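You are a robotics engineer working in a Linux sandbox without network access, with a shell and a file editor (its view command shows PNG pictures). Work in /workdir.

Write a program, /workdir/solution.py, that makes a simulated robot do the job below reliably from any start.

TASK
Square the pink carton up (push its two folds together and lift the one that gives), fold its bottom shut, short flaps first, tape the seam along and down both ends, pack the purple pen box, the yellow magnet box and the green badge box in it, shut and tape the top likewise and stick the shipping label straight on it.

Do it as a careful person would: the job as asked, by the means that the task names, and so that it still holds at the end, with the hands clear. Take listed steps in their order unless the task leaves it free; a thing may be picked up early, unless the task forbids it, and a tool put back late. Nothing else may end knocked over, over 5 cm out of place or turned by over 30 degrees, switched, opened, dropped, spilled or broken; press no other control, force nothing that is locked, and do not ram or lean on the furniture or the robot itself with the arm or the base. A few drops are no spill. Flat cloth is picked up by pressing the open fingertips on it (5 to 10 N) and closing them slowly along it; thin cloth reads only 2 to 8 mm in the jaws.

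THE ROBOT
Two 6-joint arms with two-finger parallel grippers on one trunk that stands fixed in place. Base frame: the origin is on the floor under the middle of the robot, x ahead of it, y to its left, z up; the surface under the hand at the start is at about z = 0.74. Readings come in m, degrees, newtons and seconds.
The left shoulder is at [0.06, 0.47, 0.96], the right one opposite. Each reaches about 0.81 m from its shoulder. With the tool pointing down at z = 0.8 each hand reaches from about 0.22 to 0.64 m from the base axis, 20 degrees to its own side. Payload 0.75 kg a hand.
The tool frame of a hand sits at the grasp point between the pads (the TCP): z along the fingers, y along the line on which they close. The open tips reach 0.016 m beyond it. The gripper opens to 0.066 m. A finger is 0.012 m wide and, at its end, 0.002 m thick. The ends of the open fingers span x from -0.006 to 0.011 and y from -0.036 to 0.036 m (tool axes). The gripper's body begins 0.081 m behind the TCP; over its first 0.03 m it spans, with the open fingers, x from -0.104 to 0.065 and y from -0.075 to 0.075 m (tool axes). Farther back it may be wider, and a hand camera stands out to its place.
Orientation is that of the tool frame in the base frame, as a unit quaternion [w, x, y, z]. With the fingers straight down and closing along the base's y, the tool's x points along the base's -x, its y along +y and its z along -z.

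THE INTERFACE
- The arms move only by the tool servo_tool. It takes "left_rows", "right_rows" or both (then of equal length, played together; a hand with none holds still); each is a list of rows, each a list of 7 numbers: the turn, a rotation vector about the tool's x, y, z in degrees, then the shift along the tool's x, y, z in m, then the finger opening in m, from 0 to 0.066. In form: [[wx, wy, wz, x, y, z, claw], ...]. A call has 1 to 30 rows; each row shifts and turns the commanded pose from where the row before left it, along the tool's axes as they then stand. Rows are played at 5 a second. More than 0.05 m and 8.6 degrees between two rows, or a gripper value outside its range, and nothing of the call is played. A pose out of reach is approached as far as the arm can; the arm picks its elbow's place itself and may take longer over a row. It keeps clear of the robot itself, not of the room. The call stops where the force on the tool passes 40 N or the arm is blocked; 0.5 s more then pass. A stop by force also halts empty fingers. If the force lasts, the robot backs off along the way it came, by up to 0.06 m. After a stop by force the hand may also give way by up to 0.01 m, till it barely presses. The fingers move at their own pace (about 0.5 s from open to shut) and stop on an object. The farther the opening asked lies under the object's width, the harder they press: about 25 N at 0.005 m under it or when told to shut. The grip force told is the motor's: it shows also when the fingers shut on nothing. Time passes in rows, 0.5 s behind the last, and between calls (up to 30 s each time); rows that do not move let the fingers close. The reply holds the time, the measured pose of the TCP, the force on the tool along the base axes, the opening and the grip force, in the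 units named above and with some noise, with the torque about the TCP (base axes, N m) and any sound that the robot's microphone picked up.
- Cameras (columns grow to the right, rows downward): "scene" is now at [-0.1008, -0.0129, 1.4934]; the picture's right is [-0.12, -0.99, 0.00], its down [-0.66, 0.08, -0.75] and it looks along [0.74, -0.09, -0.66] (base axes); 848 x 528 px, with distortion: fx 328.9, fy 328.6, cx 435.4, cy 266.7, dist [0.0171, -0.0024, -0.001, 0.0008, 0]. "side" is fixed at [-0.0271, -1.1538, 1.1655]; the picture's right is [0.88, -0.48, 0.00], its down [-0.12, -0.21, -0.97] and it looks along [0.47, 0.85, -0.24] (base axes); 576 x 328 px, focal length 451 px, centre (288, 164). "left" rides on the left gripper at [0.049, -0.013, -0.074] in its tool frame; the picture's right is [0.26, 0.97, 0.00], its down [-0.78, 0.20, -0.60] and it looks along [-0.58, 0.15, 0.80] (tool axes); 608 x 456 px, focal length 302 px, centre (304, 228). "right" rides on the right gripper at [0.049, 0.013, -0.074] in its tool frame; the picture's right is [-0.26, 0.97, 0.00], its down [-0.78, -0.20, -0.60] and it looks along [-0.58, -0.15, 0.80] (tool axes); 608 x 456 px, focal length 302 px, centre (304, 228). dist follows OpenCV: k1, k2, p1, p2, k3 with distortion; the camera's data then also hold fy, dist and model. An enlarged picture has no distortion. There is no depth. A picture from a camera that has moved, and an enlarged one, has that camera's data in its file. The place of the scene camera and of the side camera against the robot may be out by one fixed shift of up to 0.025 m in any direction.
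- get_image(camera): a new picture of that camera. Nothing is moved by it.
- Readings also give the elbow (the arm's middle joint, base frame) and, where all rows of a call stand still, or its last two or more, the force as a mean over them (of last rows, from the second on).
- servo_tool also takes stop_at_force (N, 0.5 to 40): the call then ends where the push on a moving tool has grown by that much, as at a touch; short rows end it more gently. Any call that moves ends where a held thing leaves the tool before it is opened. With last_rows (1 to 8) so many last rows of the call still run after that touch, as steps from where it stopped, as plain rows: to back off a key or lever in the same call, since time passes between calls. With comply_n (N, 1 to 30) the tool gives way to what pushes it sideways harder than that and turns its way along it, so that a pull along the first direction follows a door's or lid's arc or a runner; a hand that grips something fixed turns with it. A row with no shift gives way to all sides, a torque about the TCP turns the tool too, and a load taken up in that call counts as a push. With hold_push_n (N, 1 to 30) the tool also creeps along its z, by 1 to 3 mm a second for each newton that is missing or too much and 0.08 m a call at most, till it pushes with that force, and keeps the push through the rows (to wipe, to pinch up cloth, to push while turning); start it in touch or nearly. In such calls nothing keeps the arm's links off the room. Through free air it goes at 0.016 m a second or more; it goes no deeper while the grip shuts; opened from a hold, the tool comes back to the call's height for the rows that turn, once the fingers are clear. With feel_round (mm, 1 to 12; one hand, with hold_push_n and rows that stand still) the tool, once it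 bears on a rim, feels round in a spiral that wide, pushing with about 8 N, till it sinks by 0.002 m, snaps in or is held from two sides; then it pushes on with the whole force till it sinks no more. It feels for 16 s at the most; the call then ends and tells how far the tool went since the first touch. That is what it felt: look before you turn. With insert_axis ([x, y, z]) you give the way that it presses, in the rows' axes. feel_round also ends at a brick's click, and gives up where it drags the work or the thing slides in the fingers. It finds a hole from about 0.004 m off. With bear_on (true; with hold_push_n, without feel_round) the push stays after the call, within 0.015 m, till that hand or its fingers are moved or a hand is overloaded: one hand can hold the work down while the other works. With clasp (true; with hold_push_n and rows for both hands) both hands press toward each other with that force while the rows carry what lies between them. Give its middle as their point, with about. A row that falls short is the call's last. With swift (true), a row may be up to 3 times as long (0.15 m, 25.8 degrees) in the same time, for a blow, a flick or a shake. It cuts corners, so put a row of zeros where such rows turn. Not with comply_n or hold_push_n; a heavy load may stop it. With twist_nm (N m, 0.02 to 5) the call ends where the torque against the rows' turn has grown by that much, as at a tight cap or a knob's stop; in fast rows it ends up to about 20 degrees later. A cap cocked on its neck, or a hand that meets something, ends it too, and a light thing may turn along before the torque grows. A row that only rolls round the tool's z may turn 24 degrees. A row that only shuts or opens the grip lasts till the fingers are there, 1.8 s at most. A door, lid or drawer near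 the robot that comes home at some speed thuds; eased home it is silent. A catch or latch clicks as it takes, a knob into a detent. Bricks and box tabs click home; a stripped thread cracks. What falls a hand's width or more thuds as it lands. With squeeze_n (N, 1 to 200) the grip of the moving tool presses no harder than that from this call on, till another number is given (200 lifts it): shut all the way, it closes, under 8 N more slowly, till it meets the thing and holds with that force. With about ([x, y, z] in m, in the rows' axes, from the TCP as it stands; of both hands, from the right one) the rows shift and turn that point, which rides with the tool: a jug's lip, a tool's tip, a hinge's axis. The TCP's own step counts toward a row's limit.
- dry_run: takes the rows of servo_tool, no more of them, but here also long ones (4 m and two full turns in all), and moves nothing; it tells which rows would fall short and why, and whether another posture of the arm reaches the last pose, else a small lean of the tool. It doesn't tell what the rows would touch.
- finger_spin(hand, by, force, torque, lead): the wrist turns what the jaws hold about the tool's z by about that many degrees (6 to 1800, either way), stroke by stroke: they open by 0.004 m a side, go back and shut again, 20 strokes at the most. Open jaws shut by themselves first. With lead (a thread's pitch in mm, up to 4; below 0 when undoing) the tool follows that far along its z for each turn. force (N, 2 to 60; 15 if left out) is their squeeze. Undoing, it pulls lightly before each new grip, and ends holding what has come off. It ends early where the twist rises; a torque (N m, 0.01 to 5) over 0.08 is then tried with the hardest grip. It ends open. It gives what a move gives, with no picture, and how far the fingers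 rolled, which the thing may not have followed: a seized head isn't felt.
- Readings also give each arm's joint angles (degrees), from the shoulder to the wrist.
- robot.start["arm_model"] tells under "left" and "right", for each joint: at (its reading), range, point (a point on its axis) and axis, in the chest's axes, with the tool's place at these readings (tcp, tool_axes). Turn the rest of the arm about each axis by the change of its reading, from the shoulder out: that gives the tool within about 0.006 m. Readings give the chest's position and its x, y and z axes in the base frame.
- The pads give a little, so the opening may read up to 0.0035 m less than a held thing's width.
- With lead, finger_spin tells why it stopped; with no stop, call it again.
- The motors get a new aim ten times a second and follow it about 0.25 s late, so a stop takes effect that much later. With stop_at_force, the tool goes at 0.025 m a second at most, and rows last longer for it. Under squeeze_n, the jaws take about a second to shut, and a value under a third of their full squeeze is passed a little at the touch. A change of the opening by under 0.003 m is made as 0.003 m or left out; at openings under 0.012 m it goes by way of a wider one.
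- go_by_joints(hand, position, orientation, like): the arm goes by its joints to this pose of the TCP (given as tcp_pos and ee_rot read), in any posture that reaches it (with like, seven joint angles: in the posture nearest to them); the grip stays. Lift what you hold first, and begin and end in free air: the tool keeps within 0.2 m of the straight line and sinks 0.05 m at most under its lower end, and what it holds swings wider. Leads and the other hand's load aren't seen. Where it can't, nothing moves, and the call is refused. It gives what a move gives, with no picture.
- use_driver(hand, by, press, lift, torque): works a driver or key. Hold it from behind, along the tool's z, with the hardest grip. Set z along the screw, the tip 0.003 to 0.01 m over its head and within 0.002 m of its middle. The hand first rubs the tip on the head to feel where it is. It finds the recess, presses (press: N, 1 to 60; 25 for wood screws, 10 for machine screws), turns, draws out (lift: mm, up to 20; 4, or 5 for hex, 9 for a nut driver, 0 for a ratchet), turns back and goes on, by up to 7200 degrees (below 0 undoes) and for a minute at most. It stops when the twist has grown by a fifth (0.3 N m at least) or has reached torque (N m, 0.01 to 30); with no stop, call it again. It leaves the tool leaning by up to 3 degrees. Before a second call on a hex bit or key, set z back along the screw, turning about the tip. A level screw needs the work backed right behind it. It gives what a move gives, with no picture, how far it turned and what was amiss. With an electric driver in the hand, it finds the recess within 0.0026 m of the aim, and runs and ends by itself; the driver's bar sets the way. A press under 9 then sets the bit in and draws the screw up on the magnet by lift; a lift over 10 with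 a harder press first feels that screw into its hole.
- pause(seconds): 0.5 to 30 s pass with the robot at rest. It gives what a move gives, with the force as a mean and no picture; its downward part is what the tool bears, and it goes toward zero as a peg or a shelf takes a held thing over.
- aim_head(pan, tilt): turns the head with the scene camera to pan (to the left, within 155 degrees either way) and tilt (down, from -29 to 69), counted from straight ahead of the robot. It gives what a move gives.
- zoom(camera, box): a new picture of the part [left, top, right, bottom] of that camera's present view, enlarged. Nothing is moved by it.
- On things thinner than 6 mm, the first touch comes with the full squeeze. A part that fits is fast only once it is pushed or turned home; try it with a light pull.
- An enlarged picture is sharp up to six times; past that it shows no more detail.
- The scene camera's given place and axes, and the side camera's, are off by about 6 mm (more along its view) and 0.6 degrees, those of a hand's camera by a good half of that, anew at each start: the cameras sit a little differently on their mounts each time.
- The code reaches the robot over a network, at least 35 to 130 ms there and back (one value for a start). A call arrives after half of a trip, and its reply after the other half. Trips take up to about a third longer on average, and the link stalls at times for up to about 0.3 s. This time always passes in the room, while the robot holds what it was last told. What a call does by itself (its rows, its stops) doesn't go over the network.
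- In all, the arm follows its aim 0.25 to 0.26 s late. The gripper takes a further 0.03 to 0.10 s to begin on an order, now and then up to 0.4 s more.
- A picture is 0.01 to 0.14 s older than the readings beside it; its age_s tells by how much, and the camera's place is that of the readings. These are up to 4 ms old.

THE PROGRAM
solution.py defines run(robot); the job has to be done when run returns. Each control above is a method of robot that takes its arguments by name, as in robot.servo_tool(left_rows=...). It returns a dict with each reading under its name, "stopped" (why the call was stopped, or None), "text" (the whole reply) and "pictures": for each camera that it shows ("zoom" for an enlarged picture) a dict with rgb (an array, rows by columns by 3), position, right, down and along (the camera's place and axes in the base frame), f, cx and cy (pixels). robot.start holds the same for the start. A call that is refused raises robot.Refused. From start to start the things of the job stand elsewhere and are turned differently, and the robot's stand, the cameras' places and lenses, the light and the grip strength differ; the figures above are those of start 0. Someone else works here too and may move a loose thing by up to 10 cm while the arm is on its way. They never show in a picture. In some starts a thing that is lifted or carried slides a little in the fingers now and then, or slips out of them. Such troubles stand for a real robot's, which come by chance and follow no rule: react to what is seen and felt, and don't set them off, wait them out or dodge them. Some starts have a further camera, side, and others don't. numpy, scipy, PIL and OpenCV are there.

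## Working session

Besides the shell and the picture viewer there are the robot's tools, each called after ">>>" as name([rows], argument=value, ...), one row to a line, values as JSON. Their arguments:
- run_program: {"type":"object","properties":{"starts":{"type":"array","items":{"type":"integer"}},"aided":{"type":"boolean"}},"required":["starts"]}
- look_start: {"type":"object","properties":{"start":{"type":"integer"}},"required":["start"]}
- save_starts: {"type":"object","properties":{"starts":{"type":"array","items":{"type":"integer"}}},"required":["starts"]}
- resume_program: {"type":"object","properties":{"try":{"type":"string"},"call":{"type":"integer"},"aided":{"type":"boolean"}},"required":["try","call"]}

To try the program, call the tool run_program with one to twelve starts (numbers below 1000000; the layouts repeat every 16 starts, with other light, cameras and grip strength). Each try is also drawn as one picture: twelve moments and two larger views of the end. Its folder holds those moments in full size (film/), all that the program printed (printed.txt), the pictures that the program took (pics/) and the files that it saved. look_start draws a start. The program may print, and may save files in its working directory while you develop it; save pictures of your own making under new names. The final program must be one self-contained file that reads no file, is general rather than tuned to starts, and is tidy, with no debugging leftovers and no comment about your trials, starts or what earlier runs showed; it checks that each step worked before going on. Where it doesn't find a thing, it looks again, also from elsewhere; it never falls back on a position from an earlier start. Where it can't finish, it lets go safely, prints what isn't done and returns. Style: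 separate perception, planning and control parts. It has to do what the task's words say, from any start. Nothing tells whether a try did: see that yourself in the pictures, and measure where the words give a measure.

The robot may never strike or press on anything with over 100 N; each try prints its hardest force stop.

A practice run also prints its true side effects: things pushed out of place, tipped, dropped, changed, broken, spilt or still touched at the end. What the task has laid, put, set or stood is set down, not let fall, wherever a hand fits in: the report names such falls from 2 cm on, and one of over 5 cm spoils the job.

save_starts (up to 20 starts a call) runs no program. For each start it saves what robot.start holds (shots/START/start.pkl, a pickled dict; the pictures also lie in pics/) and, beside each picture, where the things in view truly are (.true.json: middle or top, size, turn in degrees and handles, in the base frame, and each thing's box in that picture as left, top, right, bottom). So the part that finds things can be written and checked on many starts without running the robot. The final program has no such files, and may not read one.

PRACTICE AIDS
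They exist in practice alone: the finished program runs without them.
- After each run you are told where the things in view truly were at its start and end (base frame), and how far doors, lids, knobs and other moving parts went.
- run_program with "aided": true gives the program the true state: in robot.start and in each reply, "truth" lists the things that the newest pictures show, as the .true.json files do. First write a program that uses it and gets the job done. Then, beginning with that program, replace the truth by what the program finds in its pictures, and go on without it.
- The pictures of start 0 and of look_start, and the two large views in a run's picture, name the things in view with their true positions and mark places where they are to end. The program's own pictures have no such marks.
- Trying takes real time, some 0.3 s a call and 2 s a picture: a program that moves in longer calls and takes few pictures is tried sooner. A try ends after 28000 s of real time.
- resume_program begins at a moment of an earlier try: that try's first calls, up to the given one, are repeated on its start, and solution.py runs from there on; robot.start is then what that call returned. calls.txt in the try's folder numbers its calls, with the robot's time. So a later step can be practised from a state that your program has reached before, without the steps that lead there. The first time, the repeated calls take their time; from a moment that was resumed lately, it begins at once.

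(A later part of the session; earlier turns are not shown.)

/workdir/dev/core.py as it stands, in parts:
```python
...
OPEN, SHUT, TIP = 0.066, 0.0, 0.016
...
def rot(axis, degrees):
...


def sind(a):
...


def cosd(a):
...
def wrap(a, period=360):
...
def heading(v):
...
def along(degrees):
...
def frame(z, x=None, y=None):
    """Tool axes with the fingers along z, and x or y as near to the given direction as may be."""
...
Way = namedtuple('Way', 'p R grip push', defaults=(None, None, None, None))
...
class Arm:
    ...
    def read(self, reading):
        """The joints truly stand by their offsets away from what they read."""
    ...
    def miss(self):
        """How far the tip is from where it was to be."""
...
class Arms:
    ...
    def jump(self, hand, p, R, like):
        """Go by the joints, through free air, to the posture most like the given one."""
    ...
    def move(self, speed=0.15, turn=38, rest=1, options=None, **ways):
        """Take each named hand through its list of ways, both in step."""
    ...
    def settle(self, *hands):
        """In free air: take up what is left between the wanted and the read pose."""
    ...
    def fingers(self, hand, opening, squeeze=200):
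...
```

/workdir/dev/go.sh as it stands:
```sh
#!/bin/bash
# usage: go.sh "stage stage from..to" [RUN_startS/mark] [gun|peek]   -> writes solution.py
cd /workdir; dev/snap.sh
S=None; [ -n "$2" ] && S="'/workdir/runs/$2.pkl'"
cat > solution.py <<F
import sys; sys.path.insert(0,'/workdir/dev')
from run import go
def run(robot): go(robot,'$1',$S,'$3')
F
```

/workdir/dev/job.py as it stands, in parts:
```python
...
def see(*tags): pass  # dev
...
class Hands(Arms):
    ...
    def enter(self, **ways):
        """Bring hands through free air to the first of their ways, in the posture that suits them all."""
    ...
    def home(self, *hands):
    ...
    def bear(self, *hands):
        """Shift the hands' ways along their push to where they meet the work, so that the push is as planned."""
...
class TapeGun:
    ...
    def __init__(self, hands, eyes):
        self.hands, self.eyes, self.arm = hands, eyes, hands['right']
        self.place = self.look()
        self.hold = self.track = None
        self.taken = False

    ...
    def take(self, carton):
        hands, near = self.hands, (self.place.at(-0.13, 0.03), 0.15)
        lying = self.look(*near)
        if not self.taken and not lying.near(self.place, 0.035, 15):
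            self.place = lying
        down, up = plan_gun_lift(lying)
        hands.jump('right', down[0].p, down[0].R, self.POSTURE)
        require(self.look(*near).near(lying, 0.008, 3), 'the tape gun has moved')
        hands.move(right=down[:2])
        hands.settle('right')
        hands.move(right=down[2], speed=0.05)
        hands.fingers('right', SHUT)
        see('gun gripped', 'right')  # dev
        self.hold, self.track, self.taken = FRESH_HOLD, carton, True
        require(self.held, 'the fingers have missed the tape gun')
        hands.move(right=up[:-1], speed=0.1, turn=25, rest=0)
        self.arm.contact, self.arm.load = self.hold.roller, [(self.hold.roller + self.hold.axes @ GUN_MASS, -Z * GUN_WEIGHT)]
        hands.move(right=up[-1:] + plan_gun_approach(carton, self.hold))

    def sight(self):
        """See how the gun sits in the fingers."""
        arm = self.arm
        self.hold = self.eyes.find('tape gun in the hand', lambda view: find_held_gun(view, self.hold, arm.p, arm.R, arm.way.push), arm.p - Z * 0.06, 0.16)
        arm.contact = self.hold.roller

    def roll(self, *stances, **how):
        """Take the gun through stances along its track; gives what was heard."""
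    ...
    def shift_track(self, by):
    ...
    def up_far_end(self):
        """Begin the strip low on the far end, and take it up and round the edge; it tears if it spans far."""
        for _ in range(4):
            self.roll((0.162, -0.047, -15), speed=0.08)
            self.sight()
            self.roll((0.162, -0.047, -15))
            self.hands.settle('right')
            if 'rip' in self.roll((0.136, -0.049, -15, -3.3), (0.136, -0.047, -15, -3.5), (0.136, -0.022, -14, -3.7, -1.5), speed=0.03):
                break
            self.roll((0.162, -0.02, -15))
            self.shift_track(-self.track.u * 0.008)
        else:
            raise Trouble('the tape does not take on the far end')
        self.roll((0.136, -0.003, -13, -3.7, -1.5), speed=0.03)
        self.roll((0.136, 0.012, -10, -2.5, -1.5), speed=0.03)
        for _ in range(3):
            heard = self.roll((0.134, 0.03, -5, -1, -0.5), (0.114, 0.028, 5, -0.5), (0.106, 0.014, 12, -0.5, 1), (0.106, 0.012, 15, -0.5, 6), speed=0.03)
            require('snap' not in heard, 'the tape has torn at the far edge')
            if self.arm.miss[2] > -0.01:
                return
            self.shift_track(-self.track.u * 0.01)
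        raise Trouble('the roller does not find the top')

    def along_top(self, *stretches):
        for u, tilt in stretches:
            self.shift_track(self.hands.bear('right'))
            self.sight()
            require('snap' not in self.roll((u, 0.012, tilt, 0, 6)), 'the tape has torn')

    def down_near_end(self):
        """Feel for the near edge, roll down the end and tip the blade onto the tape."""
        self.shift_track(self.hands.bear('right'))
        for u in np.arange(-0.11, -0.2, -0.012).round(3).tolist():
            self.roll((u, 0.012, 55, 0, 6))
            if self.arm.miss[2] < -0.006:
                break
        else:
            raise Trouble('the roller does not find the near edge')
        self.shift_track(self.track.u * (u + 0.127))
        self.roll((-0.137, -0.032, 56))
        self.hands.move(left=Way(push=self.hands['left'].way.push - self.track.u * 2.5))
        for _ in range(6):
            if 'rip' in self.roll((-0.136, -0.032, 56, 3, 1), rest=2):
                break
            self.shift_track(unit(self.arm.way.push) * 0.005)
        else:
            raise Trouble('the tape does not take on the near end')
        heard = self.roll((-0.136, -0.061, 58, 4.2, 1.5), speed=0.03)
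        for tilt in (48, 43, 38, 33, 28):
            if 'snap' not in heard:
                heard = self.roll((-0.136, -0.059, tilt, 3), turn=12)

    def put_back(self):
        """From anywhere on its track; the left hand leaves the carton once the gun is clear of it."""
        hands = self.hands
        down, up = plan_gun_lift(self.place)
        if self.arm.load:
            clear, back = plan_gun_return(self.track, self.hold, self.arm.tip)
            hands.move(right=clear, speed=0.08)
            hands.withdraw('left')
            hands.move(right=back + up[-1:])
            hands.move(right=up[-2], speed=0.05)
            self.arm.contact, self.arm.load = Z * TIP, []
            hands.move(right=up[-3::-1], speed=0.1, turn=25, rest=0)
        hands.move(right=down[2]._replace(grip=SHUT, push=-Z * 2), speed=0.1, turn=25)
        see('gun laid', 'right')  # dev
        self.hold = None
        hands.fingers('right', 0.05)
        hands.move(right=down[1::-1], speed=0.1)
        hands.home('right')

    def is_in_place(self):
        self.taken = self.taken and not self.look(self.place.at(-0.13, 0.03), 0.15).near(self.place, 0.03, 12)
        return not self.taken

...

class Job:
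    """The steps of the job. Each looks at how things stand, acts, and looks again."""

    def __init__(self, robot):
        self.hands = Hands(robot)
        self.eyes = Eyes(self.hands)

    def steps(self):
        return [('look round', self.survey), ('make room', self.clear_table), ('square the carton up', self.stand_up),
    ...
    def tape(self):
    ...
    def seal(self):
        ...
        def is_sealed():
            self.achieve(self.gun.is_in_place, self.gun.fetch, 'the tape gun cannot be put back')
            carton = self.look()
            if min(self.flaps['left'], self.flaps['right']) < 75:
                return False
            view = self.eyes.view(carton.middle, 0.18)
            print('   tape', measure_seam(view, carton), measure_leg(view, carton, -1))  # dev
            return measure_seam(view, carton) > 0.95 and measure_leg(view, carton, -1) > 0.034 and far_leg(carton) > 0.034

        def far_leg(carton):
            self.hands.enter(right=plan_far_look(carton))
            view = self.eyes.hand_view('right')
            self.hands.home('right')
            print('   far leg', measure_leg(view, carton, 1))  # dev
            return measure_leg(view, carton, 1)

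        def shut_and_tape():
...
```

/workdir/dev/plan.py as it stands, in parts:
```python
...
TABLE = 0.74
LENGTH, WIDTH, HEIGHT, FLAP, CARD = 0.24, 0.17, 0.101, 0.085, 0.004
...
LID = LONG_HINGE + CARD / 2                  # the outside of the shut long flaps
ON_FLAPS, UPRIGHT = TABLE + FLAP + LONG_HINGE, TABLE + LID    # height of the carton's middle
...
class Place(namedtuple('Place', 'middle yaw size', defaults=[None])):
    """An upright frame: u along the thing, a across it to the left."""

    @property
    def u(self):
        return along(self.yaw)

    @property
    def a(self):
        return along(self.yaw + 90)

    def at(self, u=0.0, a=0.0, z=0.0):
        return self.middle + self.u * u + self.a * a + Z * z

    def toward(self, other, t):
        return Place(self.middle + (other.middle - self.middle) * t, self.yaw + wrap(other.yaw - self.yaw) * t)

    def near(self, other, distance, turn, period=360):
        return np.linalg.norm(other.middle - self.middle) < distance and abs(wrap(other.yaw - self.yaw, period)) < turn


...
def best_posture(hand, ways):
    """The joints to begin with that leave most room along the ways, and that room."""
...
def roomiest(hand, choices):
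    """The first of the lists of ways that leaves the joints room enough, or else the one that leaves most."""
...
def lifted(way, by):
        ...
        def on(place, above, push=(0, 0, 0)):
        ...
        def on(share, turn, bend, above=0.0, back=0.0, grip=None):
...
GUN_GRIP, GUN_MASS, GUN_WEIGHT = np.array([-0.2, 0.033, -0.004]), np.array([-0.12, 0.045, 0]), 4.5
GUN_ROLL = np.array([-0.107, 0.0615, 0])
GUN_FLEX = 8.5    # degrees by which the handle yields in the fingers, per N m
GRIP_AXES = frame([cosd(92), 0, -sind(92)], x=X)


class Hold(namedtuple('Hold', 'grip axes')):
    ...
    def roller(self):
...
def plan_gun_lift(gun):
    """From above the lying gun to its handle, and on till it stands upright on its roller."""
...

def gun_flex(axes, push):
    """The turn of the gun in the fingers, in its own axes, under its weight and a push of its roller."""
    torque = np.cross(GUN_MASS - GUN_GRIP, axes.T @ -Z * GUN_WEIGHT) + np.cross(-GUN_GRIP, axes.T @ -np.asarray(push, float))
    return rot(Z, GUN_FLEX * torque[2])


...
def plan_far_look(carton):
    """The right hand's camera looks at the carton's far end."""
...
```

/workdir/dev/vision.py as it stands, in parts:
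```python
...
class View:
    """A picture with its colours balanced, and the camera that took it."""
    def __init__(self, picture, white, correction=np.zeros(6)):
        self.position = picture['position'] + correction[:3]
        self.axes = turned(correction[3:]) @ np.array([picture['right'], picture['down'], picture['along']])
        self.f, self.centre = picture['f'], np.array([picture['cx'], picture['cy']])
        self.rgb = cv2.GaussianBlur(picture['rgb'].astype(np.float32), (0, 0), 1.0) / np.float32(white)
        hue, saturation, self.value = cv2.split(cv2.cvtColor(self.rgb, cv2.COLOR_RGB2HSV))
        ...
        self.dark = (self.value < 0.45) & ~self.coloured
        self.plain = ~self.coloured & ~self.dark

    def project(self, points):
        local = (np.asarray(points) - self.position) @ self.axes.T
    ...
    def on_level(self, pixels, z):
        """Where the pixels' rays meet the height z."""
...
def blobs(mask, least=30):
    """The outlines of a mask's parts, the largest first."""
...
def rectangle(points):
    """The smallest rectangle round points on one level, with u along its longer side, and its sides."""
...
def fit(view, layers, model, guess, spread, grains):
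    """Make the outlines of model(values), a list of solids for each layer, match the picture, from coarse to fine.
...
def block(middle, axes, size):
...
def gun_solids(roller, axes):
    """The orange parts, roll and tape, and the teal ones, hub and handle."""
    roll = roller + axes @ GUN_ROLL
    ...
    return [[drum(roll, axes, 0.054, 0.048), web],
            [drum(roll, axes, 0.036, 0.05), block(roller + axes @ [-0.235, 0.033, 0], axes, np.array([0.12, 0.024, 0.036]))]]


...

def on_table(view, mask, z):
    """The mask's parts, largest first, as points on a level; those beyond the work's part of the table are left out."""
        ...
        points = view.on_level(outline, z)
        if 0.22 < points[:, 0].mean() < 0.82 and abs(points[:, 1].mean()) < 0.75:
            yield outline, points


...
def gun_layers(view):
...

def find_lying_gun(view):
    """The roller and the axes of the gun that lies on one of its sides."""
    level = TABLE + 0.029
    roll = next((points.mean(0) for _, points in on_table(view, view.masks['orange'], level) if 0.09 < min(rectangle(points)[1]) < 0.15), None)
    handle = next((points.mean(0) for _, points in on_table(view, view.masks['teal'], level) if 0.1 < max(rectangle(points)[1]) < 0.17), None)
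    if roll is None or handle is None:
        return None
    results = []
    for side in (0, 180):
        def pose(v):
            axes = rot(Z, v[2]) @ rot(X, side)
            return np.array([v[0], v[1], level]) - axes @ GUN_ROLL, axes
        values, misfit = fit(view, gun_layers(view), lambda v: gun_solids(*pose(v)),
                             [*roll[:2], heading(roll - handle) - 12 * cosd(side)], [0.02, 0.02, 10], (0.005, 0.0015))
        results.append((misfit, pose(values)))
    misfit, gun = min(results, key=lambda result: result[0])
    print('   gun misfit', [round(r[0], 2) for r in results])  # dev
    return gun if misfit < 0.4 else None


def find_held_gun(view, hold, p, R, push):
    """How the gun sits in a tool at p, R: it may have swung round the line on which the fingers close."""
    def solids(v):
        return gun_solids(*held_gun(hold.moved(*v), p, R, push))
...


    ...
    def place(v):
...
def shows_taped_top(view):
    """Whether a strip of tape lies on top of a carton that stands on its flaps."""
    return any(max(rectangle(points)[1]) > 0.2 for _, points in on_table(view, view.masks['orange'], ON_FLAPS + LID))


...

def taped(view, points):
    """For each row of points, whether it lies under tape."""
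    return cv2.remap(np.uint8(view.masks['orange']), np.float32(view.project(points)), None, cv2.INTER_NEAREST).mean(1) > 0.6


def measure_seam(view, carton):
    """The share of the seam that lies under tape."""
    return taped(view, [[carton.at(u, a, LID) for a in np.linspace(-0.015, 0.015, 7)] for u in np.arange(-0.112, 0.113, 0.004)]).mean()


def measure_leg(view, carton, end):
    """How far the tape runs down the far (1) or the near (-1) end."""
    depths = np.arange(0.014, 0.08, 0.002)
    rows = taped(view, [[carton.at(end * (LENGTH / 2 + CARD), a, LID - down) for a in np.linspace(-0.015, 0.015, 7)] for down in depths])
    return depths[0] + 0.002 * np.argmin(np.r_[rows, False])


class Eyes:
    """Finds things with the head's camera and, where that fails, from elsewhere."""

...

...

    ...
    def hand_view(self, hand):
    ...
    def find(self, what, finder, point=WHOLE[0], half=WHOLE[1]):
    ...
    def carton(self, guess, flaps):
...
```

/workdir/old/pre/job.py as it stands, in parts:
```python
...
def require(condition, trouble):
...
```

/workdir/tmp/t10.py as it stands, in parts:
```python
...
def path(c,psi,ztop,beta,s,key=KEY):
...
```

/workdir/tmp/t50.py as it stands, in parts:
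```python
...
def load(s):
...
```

View /workdir/tmp/s.png

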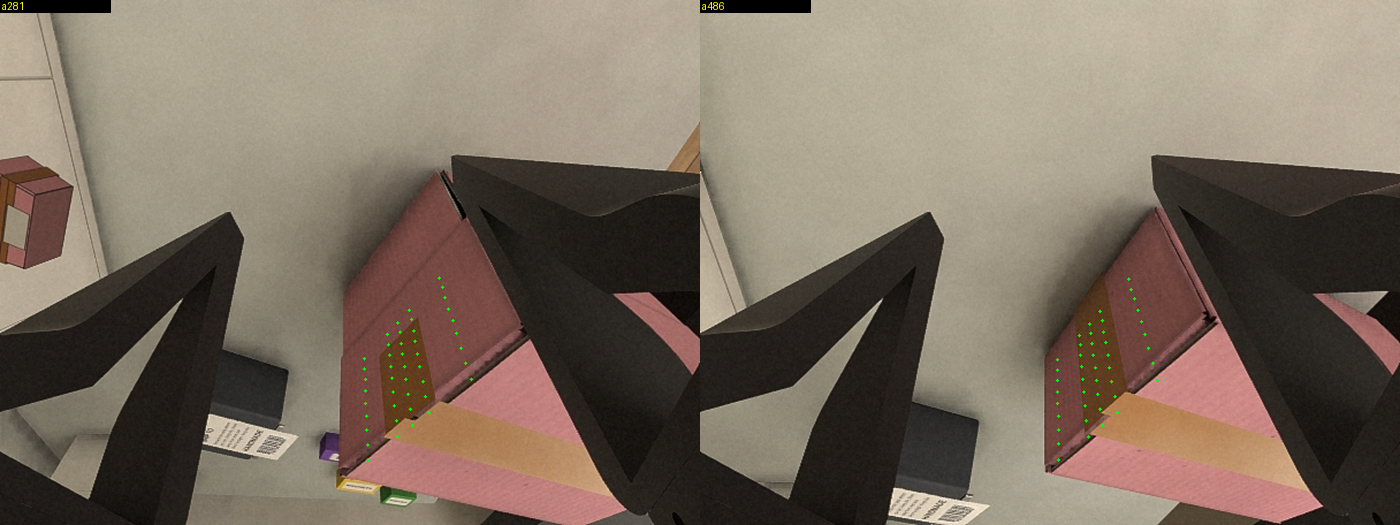

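```bash
cd /workdir; python3 - <<'E'
import re
def sub(f,a,b):
    s=open(f).read(); assert s.count(a)==1,(f,a,s.count(a)); open(f,'w').write(s.replace(a,b))
V='dev/vision.py'; J='dev/job.py'; P='dev/plan.py'
sub(V,"""        self.plain = ~self.coloured & ~self.dark
""","""        self.plain = ~self.coloured & ~self.dark
        self.tape = (np.abs(hue - 28) < 13) & (saturation > 0.34)
""")
sub(V,"on_table(view, view.masks['orange'], ON_FLAPS + LID))","on_table(view, view.tape, ON_FLAPS + LID))")
s=open(V).read(); a=s.index("def taped(view, points):"); b=s.index("class Eyes:")
s=s[:a]+'''def taped(view, points):
    """The share of the rows of points that lie under tape."""
    return np.mean(cv2.remap(np.uint8(view.tape), np.float32(view.project(points)), None, cv2.INTER_NEAREST).mean(1) > 0.6)


def seam_is_taped(view, carton):
    return taped(view, [[carton.at(u, a, LID) for a in np.linspace(-0.015, 0.015, 7)] for u in np.arange(-0.11, 0.111, 0.004)]) > 0.95


def end_is_taped(view, carton, end):
    """Whether the tape runs down the far (1) or the near (-1) end."""
    print('   leg', end, ''.join('.#'[int(taped(view, [[carton.at(end * (LENGTH / 2 + CARD), a, LID - d) for a in np.linspace(-0.015, 0.015, 7)]]))] for d in np.arange(0, 0.1, 0.005)))  # dev
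    return taped(view, [[carton.at(end * (LENGTH / 2 + CARD), a, LID - down) for a in np.linspace(-0.015, 0.015, 7)]
                        for down in np.arange(0.014, 0.037, 0.002)]) > 0.8


'''+s[b:]
open(V,'w').write(s)
sub(J,"""            print('   tape', measure_seam(view, carton), measure_leg(view, carton, -1))  # dev
            return measure_seam(view, carton) > 0.95 and measure_leg(view, carton, -1) > 0.034 and far_leg(carton) > 0.034

        def far_leg(carton):
            self.hands.enter(right=plan_far_look(carton))
            view = self.eyes.hand_view('right')
            self.hands.home('right')
            print('   far leg', measure_leg(view, carton, 1))  # dev
            return measure_leg(view, carton, 1)
""","""            print('   seam', seam_is_taped(view, carton))  # dev
            return seam_is_taped(view, carton) and end_is_taped(view, carton, -1) and end_is_taped(from_behind(carton), carton, 1)

        def from_behind(carton):
            self.hands.enter(right=plan_far_look(carton))
            view = self.eyes.hand_view('right')
            self.hands.home('right')
            return view
""")
sub(J,"""        arm = self.arm
        self.hold = self.eyes.find('tape gun in the hand', lambda view: find_held_gun(view, self.hold, arm.p, arm.R, arm.way.push), arm.p - Z * 0.06, 0.16)
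        arm.contact""","""        arm = self.arm
        self.hold = find_held_gun(self.eyes.view(arm.p - Z * 0.06, 0.16), self.hold, arm.p, arm.R, arm.way.push) or self.hold
        arm.contact""")
sub(J,"""            self.roll((0.162, -0.047, -15), speed=0.08)
            self.sight()
            self.roll((0.162, -0.047, -15))
            self.hands.settle('right')
            if 'rip' in self.roll((0.136, -0.049, -15, -3.3), (0.136, -0.047, -15, -3.5), (0.136, -0.022, -14, -3.7, -1.5), speed=0.03):""",
"""            self.roll((0.162, -0.04, -15), speed=0.08)
            self.sight()
            self.roll((0.162, -0.04, -15))
            self.hands.settle('right')
            if 'rip' in self.roll((0.136, -0.042, -15, -3.3), (0.136, -0.04, -15, -3.5), (0.136, -0.018, -14, -3.7, -1.5), speed=0.03):""")
sub(J,"""            if self.arm.miss[2] > -0.01:
                return
""","""            if self.arm.miss[2] > -0.01:
                return self.sight()
""")
sub(J,"""            self.shift_track(self.hands.bear('right'))
            self.sight()
""","""            self.shift_track(self.hands.bear('right'))
""")
sub(J,"""        heard = self.roll((-0.136, -0.061, 58, 4.2, 1.5), speed=0.03)
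        for tilt in (48, 43, 38, 33, 28):
            if 'snap' not in heard:
                heard = self.roll((-0.136, -0.059, tilt, 3), turn=12)
""","""        self.roll((-0.136, -0.05, 58, 4.2, 1.5), speed=0.03)
        require(any('snap' in self.roll((-0.136, -0.049, tilt, 3), turn=12) for tilt in (48, 43, 38, 33, 28)), 'the blade does not cut')
""")
sub(J,"down, up = plan_gun_lift(self.place)\n        if self.arm.load:","down, up = plan_gun_lift(self.place._replace(middle=self.place.at(-GUN_CREEP)))\n        if self.arm.load:")
sub(P,"GUN_FLEX = 8.5    # degrees by which the handle yields in the fingers, per N m\n","GUN_FLEX = 8.5       # degrees by which the handle yields in the fingers, per N m\nGUN_CREEP = 0.01     # how far it creeps through them while a strip is laid\n")
E
cat runs/103_start32/calls.txt | sed -n '420,426p' | cut -c1-120; dev/go.sh "tape seal2 stick_label" 103_start32/long2 gun
```

```text
420 747.8 s servo_tool
421 752.1 s go_by_joints
422 752.2 s zoom
423 752.6 s zoom
424 757.0 s go_by_joints
425 757.1 s zoom
426 759.0 s servo_tool
```

>>> resume_program(try="103_start32", call=422, aided=true)

```text
start 32: the program ran to its end; ended at 764 s after 14 calls; force stops 0; side effects: none; picture: runs/104_start32/film.png
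truly, at the start (base frame, m): pink carton middle [0.484, -0.11, 0.742], turned -94.0 degrees; purple pen box middle [0.449, 0.227, 0.755], turned 104.0 degrees; pink carton inside top [0.44, -0.107, 0.828], turned -94.0 degrees; yellow magnet box middle [0.347, 0.117, 0.756], turned 147.0 degrees; green badge box middle [0.484, 0.087, 0.758], turned -165.0 degrees; shipping label middle [0.653, 0.113, 0.815], turned -112.0 degrees; pink carton front bottom flap middle [0.39, -0.104, 0.742], turned to 0.0 degrees (shut 90.0, open 0.0); pink carton left bottom flap middle [0.397, -0.069, 0.749], turned to 0.0 degrees (shut 90.0, open 0.0); pink carton back bottom flap middle [0.379, -0.274, 0.752], turned to 0.0 degrees (shut 90.0, open 0.0); pink carton right bottom flap middle [0.381, -0.309, 0.745], turned to -0.0 degrees (shut 90.0, open 0.0); pink carton left wall middle [0.486, -0.075, 0.749], turned to 2.0 degrees (shut 90.0, open 0.0); pink carton back wall middle [0.473, -0.28, 0.752], turned to 178.0 degrees (shut 90.0, open 0.0); pink carton right wall middle [0.47, -0.315, 0.745], turned to 2.0 degrees (shut 90.0, open 0.0); pink carton left top flap middle [0.576, -0.081, 0.749], turned to 0.0 degrees (shut 90.0, open 0.0); pink carton front top flap middle [0.578, -0.117, 0.742], turned to 0.0 degrees (shut 90.0, open 0.0); pink carton back top flap middle [0.566, -0.286, 0.752], turned to 0.0 degrees (shut 90.0, open 0.0)
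truly, at the end (base frame, m): pink carton middle [0.383, -0.185, 0.792], turned 160.0 degrees; green badge box middle [0.442, -0.072, 0.764], turned 161.0 degrees; shipping label middle [0.653, 0.113, 0.815], turned -112.0 degrees; pink carton front top flap middle [0.395, -0.152, 0.869], turned to 53.4 degrees (shut 90.0, open 0.0)
truly, parts that move: pink carton front bottom flap turns from 90 (shut) to 0 (open) degrees: 0 at the start, 0 to 90.3 on the way, 90 at the end; pink carton left bottom flap turns from 90 (shut) to 0 (open) degrees: 0 at the start, 0 to 91.5 on the way, 89.8 at the end; pink carton back bottom flap turns from 90 (shut) to 0 (open) degrees: 0 at the start, 0 to 90.4 on the way, 90 at the end; pink carton right bottom flap turns from 90 (shut) to 0 (open) degrees: -0 at the start, -0 to 96.4 on the way, 89.8 at the end; pink carton left wall turns from 90 (shut) to 0 (open) degrees: 2 at the start, 2 to 87.8 on the way, 87.8 at the end; pink carton back wall turns from 90 (shut) to 0 (open) degrees: 178 at the start, 92.2 to 178 on the way, 92.2 at the end; pink carton right wall turns from 90 (shut) to 0 (open) degrees: 2 at the start, 2 to 87.8 on the way, 87.8 at the end; pink carton left top flap turns from 90 (shut) to 0 (open) degrees: 0 at the start, -0.1 to 157.7 on the way, 96.3 at the end
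TROUBLE tape the tape gun is not to be seen
```

```bash
cd /workdir; cat runs/104_start32/log.txt | cut -c1-150; ls runs/104_start32/pics | tail; python3 dev/sheet.py 3 500 $(ls runs/104_start32/pics/*.png | tail -9)
```

```text
TROUBLE tape the tape gun is not to be seen
482_zoom.json
482_zoom.png
484_scene.json
484_scene.png
485_zoom.json
485_zoom.png
486_left.json
486_left.png
487_right.json
487_right.png
```

View /workdir/tmp/s.png

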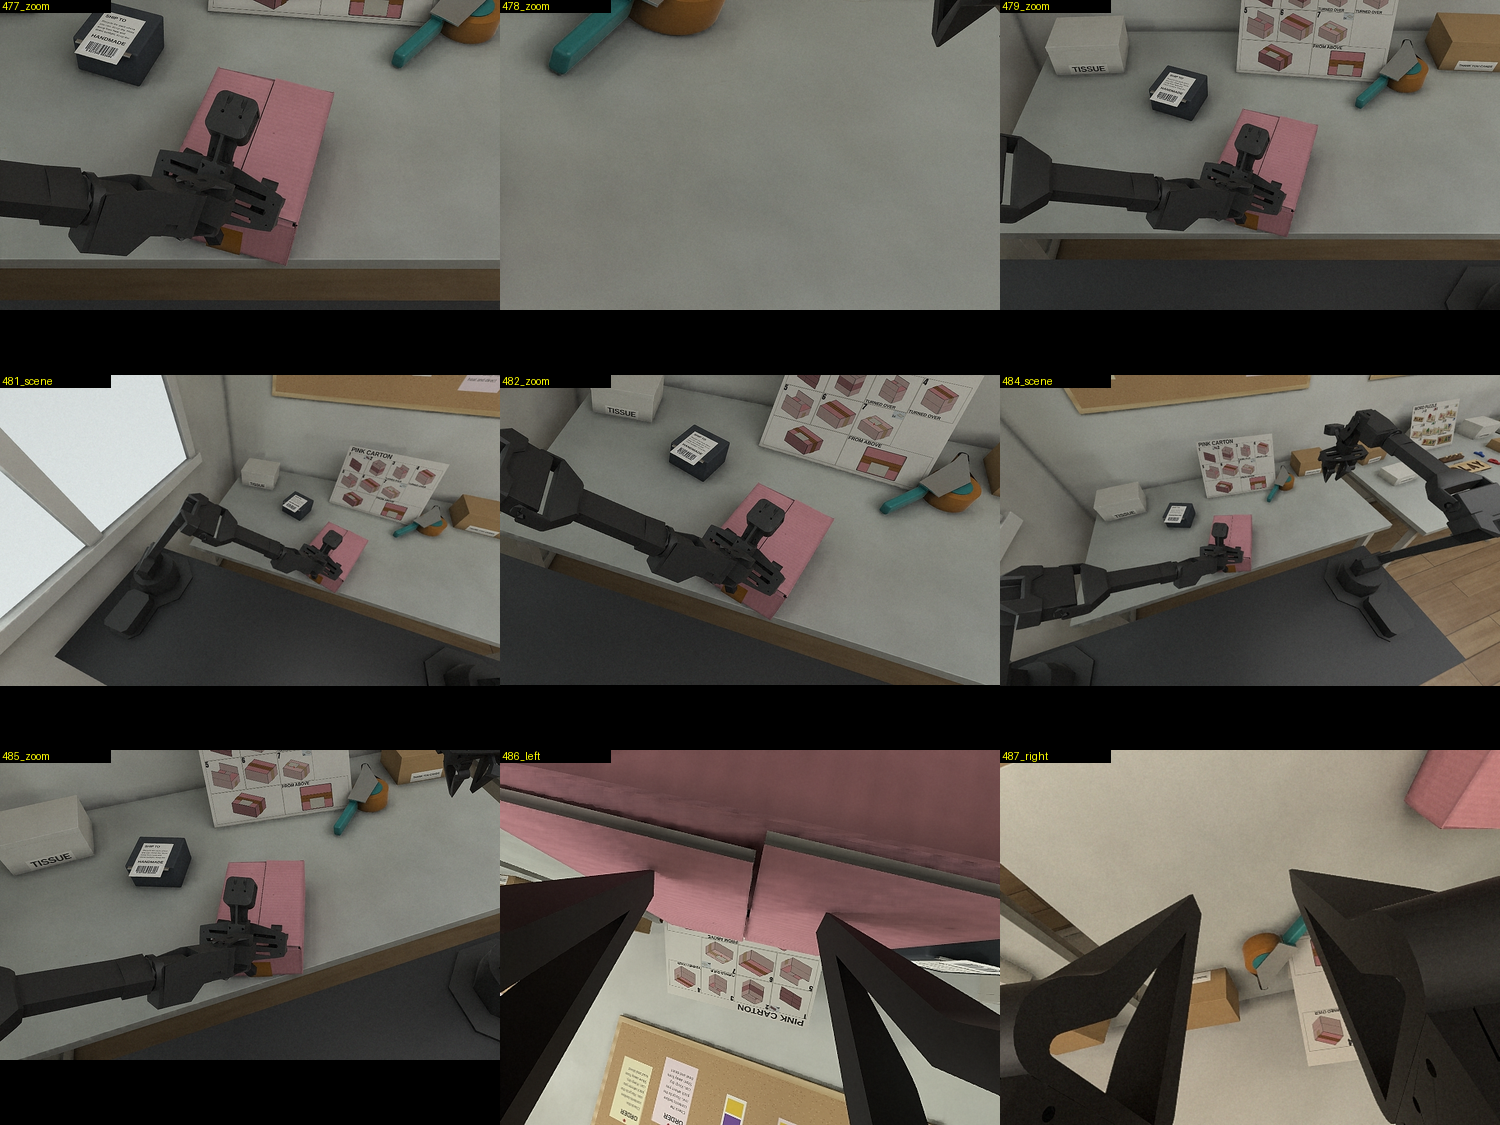

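```bash
cd /workdir; python3 - <<'E'
import pickle,glob
for f in sorted(glob.glob('runs/104_start32/v*.pkl')):
    d=pickle.load(open(f,'rb')); print(f[-8:],[(t['centre'],t['handles']) for n,t in d['truth'].items() if 'gun' in n], list(d['truth'])[:0])
E
grep -n -i "left the\|stop" runs/104_start32/calls.txt | head; python3 dev/sheet.py 3 500 runs/104_start32/film/0[3-8]*.png
```

```text
v423.pkl [] []
v424.pkl [] []
v427.pkl [] []
v430.pkl [] []
v431.pkl [] []
v432.pkl [] []
```

View /workdir/runs/104_start32/pics/479_zoom.png

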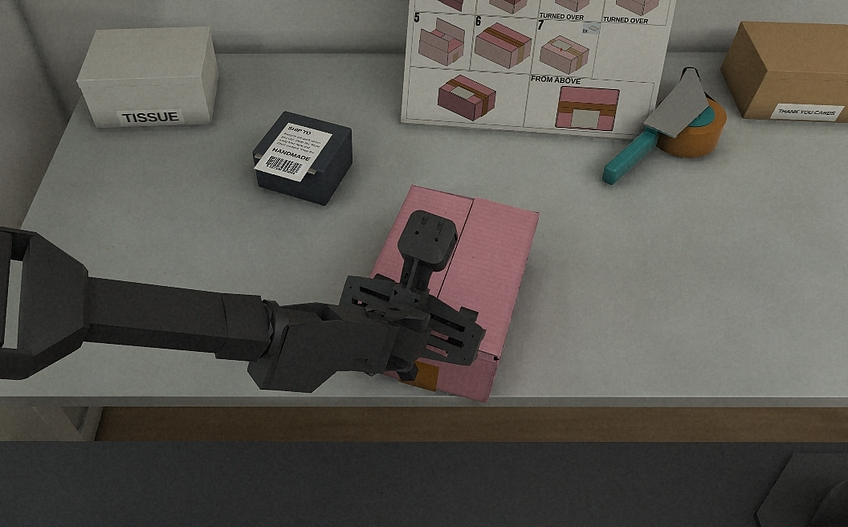

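```bash
cd /workdir; cat > tmp/t71.py <<'E'
import sys; sys.path.insert(0,'/workdir/dev')
import pickle,glob
from job import *
np.set_printoptions(precision=3,suppress=True,linewidth=200)
d=pickle.load(open('runs/104_start32/v424.pkl','rb')); v=View(d['pic'],d['white'],d['cam'])
for c in('orange','teal'):
    for o in blobs(v.masks[c]):
        p=v.on_level(o,TABLE+.029); print(c,p.mean(0),np.round(rectangle(p)[1],3),len(o))
im=d['pic']['rgb'].copy(); im[v.masks['orange']]=(255,128,0); im[v.masks['teal']]=(0,255,255)
cv2.imwrite('tmp/a.png',im[...,::-1])
for x in np.arange(.7,1.1,.1): print(x,v.project([x,-.3,TABLE]))
E
python3 tmp/t71.py; python3 - <<'E'
import json
for n in ('scene',):
    t=json.load(open('/workdir/shots/32/pics/000_scene.true.json')) if 0 else None
E
ls shots | head -30 | tr '\n' ' '
```

```text
orange [ 0.738 -0.538  0.769] [0.178 0.074] 195
orange [ 0.282 -0.065  0.769] [0.033 0.033] 95
orange [ 0.804 -0.37   0.769] [0.096 0.028] 130
orange [ 1.019 -0.255  0.769] [0.08  0.014] 73
orange [ 0.843 -0.178  0.769] [0.103 0.033] 104
teal [ 0.684 -0.415  0.769] [0.165 0.033] 133
teal [ 0.774 -0.559  0.769] [0.065 0.021] 54
0.7 [552.673 160.816]
0.7999999999999999 [542.709 121.997]
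0.8999999999999999 [533.781  87.212]
0.9999999999999999 [525.734  55.862]
1.0999999999999999 [518.445  27.464]
0 1 10 11 12 13 14 15 2 20 23 26 28 3 32 4 5 6 7 8 9 
```

View /workdir/tmp/a.png

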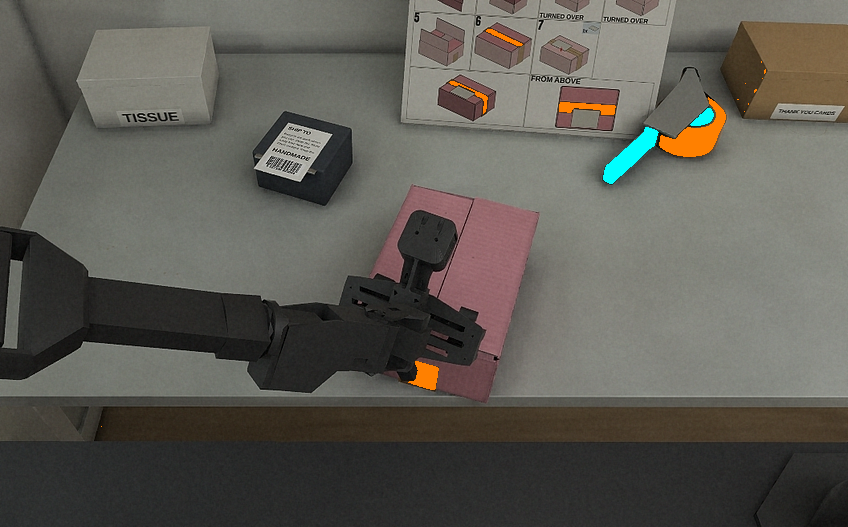

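```bash
cd /workdir; python3 - <<'E'
V='dev/vision.py'
s=open(V).read(); a=s.index("def find_lying_gun(view):"); b=s.index("def find_held_gun(")
s=s[:a]+'''def find_lying_gun(view):
    """The roller and the axes of the gun. It lies on its side plate, or else that plate hides much of its roll."""
    def part(colour, least, most):
        return next((points.mean(0) for _, points in on_table(view, view.masks[colour], TABLE + GUN_LEVEL, 0.95)
                     if min(rectangle(points)[1]) > least and 0.1 < max(rectangle(points)[1]) < most), None)

    def pose(v, side):
        axes = rot(Z, v[2]) @ rot(X, side)
        return np.array([v[0], v[1], TABLE + GUN_LEVEL]) - axes @ GUN_HANDLE, axes

    roll, handle = part('orange', 0.05, 0.27), part('teal', 0.02, 0.2)
    if roll is None or handle is None:
        return None
    for side, layers, solids in ((0, gun_layers(view), lambda v: gun_solids(*pose(v, 0))),
                                 (180, gun_layers(view)[1:], lambda v: [gun_solids(*pose(v, 180))[1][1:]])):
        values, misfit = fit(view, layers, solids, [*handle[:2], heading(roll - handle) - 12 * cosd(side)], [0.02, 0.02, 10], (0.005, 0.0015))
        print('   gun misfit', side, round(misfit, 2), values)  # dev
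        if misfit < (0.6 if side else 0.3):
            return pose(values, side)
    return None


'''+s[b:]
s=s.replace('''def on_table(view, mask, z):''','''def on_table(view, mask, z, depth=0.82):''').replace("if 0.22 < points[:, 0].mean() < 0.82 and","if 0.22 < points[:, 0].mean() < depth and")
s=s.replace("block(roller + axes @ [-0.235, 0.033, 0], axes,","block(roller + axes @ GUN_HANDLE, axes,")
open(V,'w').write(s)
P='dev/plan.py'
s=open(P).read()
s=s.replace("GUN_ROLL = np.array([-0.107, 0.0615, 0])\n","GUN_ROLL, GUN_HANDLE = np.array([-0.107, 0.0615, 0]), np.array([-0.235, 0.033, 0])\nGUN_LEVEL = 0.029    # of its middle plane, as it lies\n")
open(P,'w').write(s)
E
cat > tmp/t71.py <<'E'
import sys; sys.path.insert(0,'/workdir/dev')
import pickle,glob
from job import *
np.set_printoptions(precision=3,suppress=True,linewidth=200)
for f in sys.argv[1:]:
    d=pickle.load(open(f,'rb')); v=View(d['pic'],d['white'],d['cam'])
    r=find_lying_gun(v); print(f,None if r is None else (r[0],round(heading(r[1][:,0])),round(r[1][2,2])))
E
python3 tmp/t71.py runs/104_start32/v42[3-7].pkl runs/104_start32/v430.pkl runs/103_start32/v{208,210,275,423,727}.pkl; ls runs/100_start20 runs/099_start1 | head -60 | tr '\n' ' '
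```

```text
   gun misfit 0 0.43 [  0.677  -0.42  -57.483]
   gun misfit 180 0.18 [  0.682  -0.415 -43.155]
runs/104_start32/v423.pkl (array([ 0.876, -0.552,  0.769]), -43, -1)
   gun misfit 0 0.76 [  0.678  -0.426 -71.653]
   gun misfit 180 0.23 [  0.684  -0.416 -43.527]
runs/104_start32/v424.pkl (array([ 0.877, -0.554,  0.769]), -44, -1)
   gun misfit 0 0.77 [  0.68   -0.432 -71.341]
   gun misfit 180 0.25 [  0.686  -0.416 -42.377]
runs/104_start32/v427.pkl (array([ 0.882, -0.55 ,  0.769]), -42, -1)
   gun misfit 0 0.75 [  0.676  -0.427 -71.331]
   gun misfit 180 0.31 [  0.684  -0.417 -45.29 ]
runs/104_start32/v430.pkl (array([ 0.873, -0.561,  0.769]), -45, -1)
   gun misfit 0 0.17 [ 0.395 -0.542  9.271]
runs/103_start32/v208.pkl (array([ 0.632, -0.537,  0.769]), 9, 1)
   gun misfit 0 0.18 [ 0.395 -0.543  9.329]
runs/103_start32/v210.pkl (array([ 0.633, -0.537,  0.769]), 9, 1)
   gun misfit 0 0.18 [ 0.406 -0.538 11.081]
runs/103_start32/v275.pkl (array([ 0.643, -0.525,  0.769]), 11, 1)
   gun misfit 0 0.18 [ 0.407 -0.538 10.826]
runs/103_start32/v423.pkl (array([ 0.644, -0.526,  0.769]), 11, 1)
   gun misfit 0 0.21 [ 0.462 -0.528  8.429]
runs/103_start32/v727.pkl (array([ 0.7  , -0.526,  0.769]), 8, 1)
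runs/099_start1: cal.pkl calls.txt film film.png log.txt pics printed.txt solution.py st.pkl v004_all.pkl v005_table.pkl v006_flat.pkl v007_boxes.pkl v008_gunlying.pkl v013_tip_left.pkl v014_tip_right.pkl v019_tip_left.pkl v020_tip_right.pkl v025_tip_left.pkl v026_tip_right.pkl v031_tip_left.pkl v032_tip_right.pkl v037_tip_left.pkl v038_tip_right.pkl v043_tip_left.pkl v044_tip_right.pkl v049_tip_left.pkl v050_tip_right.pkl v055_tip_left.pkl v056_tip_right.pkl  runs/100_start20: cal.pkl calls.txt film film.png log.txt pics printed.txt solution.py st.pkl v004_all.pkl v005_table.pkl v006_flat.pkl v007_boxes.pkl v008_gunlying.pkl v011_tip_left_00.pkl v013_tip_left_01.pkl v015_tip_left_02.pkl v017_tip_left_03.pkl v019_tip_left_04.pkl v021_tip_left_05.pkl v023_tip_left_06.pkl v025_tip_left_07.pkl v027_tip_left_08.pkl v029_tip_left_09.pkl v031_tip_left_10.pkl v033_tip_left_11.pkl v035_tip_left_12.pkl 
```

```bash
cd /workdir; python3 - <<'E'
def sub(f,a,b):
    s=open(f).read(); assert s.count(a)==1,(f,a,s.count(a)); open(f,'w').write(s.replace(a,b))
V='dev/vision.py'; J='dev/job.py'; P='dev/plan.py'
sub(V,"(0.6 if side else 0.3)","(0.5 if side else 0.35)")
sub(P,"def gun_flex(axes, push):",'''def plan_gun_pinch(point, across, pitch, roll, side):
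    """The fingers close along the heading across, pitched toward where a gun that lies on its plate has its roller."""
    ahead = along(across - 90)
    return Way(point, rot(ahead, roll) @ frame(ahead * sind(pitch) - Z * cosd(pitch), y=side * along(across)), None, np.zeros(3))


def plan_gun_fetch(roller, axes, place):
    """To the end of the handle, up till the gun hangs, round to its place, and down onto its plate."""
    point, first, hang = roller + axes @ [-0.25, 0.033, 0], heading(axes[:, 1]), place.at(-0.19, 0.033, 0.285)

    def ways(pitch, roll, side, turn):
        grip = plan_gun_pinch(point, first, pitch, roll, side)
        return [lifted(grip, Z * 0.11), lifted(grip, Z * 0.04), grip, plan_gun_pinch(np.r_[(0.8 * point + 0.2 * hang)[:2], hang[2]], first, pitch, 0, side),
                *(plan_gun_pinch(hang, first + turn * t, 0, 0, side) for t in np.linspace(0, 1, 4)),
                *(plan_gun_pinch(place.at(-0.25 * cosd(slope), 0.033, 0.25 * sind(slope) + above), first + turn, lean, 0, side)
                  for slope, above, lean in ((58, 0.04, 50), (52, 0, 45), (25, 0, 25), (0, 0, 8), (0, 0.11, 8)))]

    turn = wrap(place.yaw + 90 - first)
    return roomiest('right', (ways(*lean, side, by) for lean in PINCH_LEANS for side in (1, -1) for by in (turn, turn - 360 * np.sign(turn))))


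def plan_gun_haul(roller, axes, place):
    """To the gun's head, and with it over the table till the handle is within reach."""
    def ways(pitch, roll, side):
        grip = plan_gun_pinch(roller + axes @ [-0.006, 0.008, 0] + Z * 0.01, heading(axes[:, 1]), pitch, roll, side)
        there = plan_gun_pinch(place.at(-0.13, 0, 0.013) + axes[:, 0] * 0.15, heading(axes[:, 1]), 0, 0, side)
        return [lifted(grip, Z * 0.11), lifted(grip, Z * 0.04), grip, there, lifted(there, Z * 0.11)]

    return roomiest('right', (ways(*lean, side) for lean in PINCH_LEANS for side in (1, -1)))


def gun_flex(axes, push):''')
sub(P,"GRIP_AXES = frame(","PINCH_LEANS = [(pitch, roll) for roll in (0, 12, -12, 22, -22) for pitch in (0, 20, -20, 35, -35)]\nGRIP_AXES = frame(")
s=open(J).read()
a=s.index("        self.place = self.look()\n"); b=s.index("    @property\n    def held")
s=s[:a]+'''        self.place = self.look(*Eyes.WHOLE)
        self.hold = self.track = None
        self.taken = False

    def look(self, *where):
        roller, self.axes = self.eyes.find('tape gun', find_lying_gun, *(where or (self.place.at(-0.13, 0.03), 0.15)))
        self.lying = Place(roller, heading(self.axes[:, 0]))
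        return self.lying

    def is_in_place(self):
        """Where someone else has shifted the gun, that is its place from then on."""
        lying, on_plate = self.look(), self.axes[2, 2] > 0
        if on_plate and not self.taken and not lying.near(self.place, 0.035, 15) and lying.near(self.place, 0.15, 45):
            self.place = lying
        self.taken = not (on_plate and lying.near(self.place, 0.035, 15))
        return not self.taken

    def fetch(self):
        """Bring a gun that has fallen back to its place; held lightly, it hangs and can be laid on its plate."""
        hands, ways = self.hands, plan_gun_fetch(self.lying.middle, self.axes, self.place)
        if best_posture('right', ways)[1] < 3:
            ways = plan_gun_haul(self.lying.middle, self.axes, self.place)
        hands.enter(right=[way._replace(grip=OPEN) for way in ways])
        hands.move(right=ways[1])
        hands.settle('right')
        hands.move(right=ways[2], speed=0.05)
        hands.fingers('right', SHUT, 12)
        see('gun fetched', 'right')  # dev
        require(self.arm.gap > 0.012, 'the fingers have missed the tape gun')
        hands.move(right=ways[3:-1][:5], speed=0.1)
        see('gun hangs', 'right')  # dev
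        hands.fingers('right', SHUT)
        hands.move(right=ways[8:-1] or Way(), speed=0.08)
        see('gun laid', 'right')  # dev
        hands.fingers('right', OPEN)
        hands.move(right=ways[-1], speed=0.1)
        hands.home('right')

'''+s[b:]
a=s.index("    def is_in_place(self):\n        self.taken = self.taken and"); b=s.index("class Job:")
s=s[:a].rstrip()+"\n\n\n"+s[b:]
s=s.replace('''        hands, near = self.hands, (self.place.at(-0.13, 0.03), 0.15)
        lying = self.look(*near)
        if not self.taken and not lying.near(self.place, 0.035, 15):
            self.place = lying
        down, up = plan_gun_lift(lying)
        hands.jump('right', down[0].p, down[0].R, self.POSTURE)
        require(self.look(*near).near(lying, 0.008, 3), 'the tape gun has moved')
''','''        require(self.is_in_place(), 'the tape gun is out of its place')
        hands, lying = self.hands, self.lying
        down, up = plan_gun_lift(lying)
        hands.jump('right', down[0].p, down[0].R, self.POSTURE)
        require(self.look().near(lying, 0.008, 3), 'the tape gun has moved')
''')
open(J,'w').write(s)
E
cat > tmp/t72.py <<'E'
import sys,time; sys.path.insert(0,'/workdir/dev')
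from job import *
place=Place(np.array([.635,-.537,.769]),9.3)
rng=np.random.default_rng(0)
cases=[((.876,-.552),-43,180)]+[((rng.uniform(.45,.72),rng.uniform(-.62,-.2)),rng.uniform(-180,180),rng.choice([0,180])) for _ in range(24)]
for (x,y),yaw,side in cases:
    ax=rot(Z,yaw)@rot(X,side); r=np.array([x,y,.769]); t=time.time()
    w=plan_gun_fetch(r,ax,place); a=best_posture('right',w)[1]
    b=best_posture('right',plan_gun_haul(r,ax,place))[1] if a<3 else 0
    print(np.round(r[:2],2),round(yaw),side,'handle',np.round((r+ax@[-.25,.033,0])[:2],2),round(a),round(b),'%.1fs'%(time.time()-t))
E
python3 tmp/t72.py
```

```text
[ 0.88 -0.55] -43 180 handle [ 0.67 -0.41] 14 0 0.5s
[ 0.62 -0.51] -165 0 handle [ 0.87 -0.47] -90 12 0.2s
[ 0.67 -0.24] 38 0 handle [ 0.45 -0.37] 20 0 1.3s
[ 0.65 -0.39] 157 0 handle [ 0.86 -0.52] -90 13 0.2s
[ 0.45 -0.26] -168 180 handle [ 0.69 -0.18] 7 0 0.3s
[ 0.65 -0.55] 131 0 handle [ 0.79 -0.76] -90 18 0.2s
[ 0.53 -0.44] -170 180 handle [ 0.77 -0.37] -90 31 0.3s
[ 0.48 -0.34] 53 0 handle [ 0.31 -0.52] 20 0 1.2s
[ 0.55 -0.2 ] 173 180 handle [ 0.81 -0.2 ] -90 12 0.2s
[ 0.64 -0.35] 68 180 handle [ 0.57 -0.59] 20 0 1.1s
[ 0.49 -0.32] 9 0 handle [ 0.23 -0.32] 19 0 1.3s
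[ 0.53 -0.42] 140 0 handle [ 0.7 -0.6] 14 0 0.4s
[ 0.55 -0.38] -64 180 handle [ 0.41 -0.17] 20 0 1.4s
[ 0.61 -0.48] -39 0 handle [ 0.44 -0.3 ] 20 0 1.3s
[ 0.51 -0.36] -150 180 handle [ 0.71 -0.2 ] 3 32 0.5s
[ 0.67 -0.29] -94 180 handle [ 0.66 -0.04] -90 12 0.1s
[ 0.47 -0.48] -126 180 handle [ 0.59 -0.26] 20 0 0.8s
[ 0.57 -0.29] -97 180 handle [ 0.57 -0.03] 12 0 0.3s
[ 0.56 -0.54] -147 0 handle [ 0.79 -0.43] -90 25 0.2s
[ 0.61 -0.49] 62 180 handle [ 0.52 -0.73] 20 0 1.1s
[ 0.7  -0.47] -142 0 handle [ 0.92 -0.34] -90 15 0.1s
[ 0.62 -0.23] -21 0 handle [ 0.4  -0.11] 20 0 1.4s
[ 0.58 -0.44] 43 180 handle [ 0.43 -0.64] 20 0 1.3s
[ 0.72 -0.22] -14 180 handle [ 0.47 -0.19] 14 0 1.3s
[ 0.58 -0.4 ] 103 180 handle [ 0.67 -0.63] 3 20 0.4s
```

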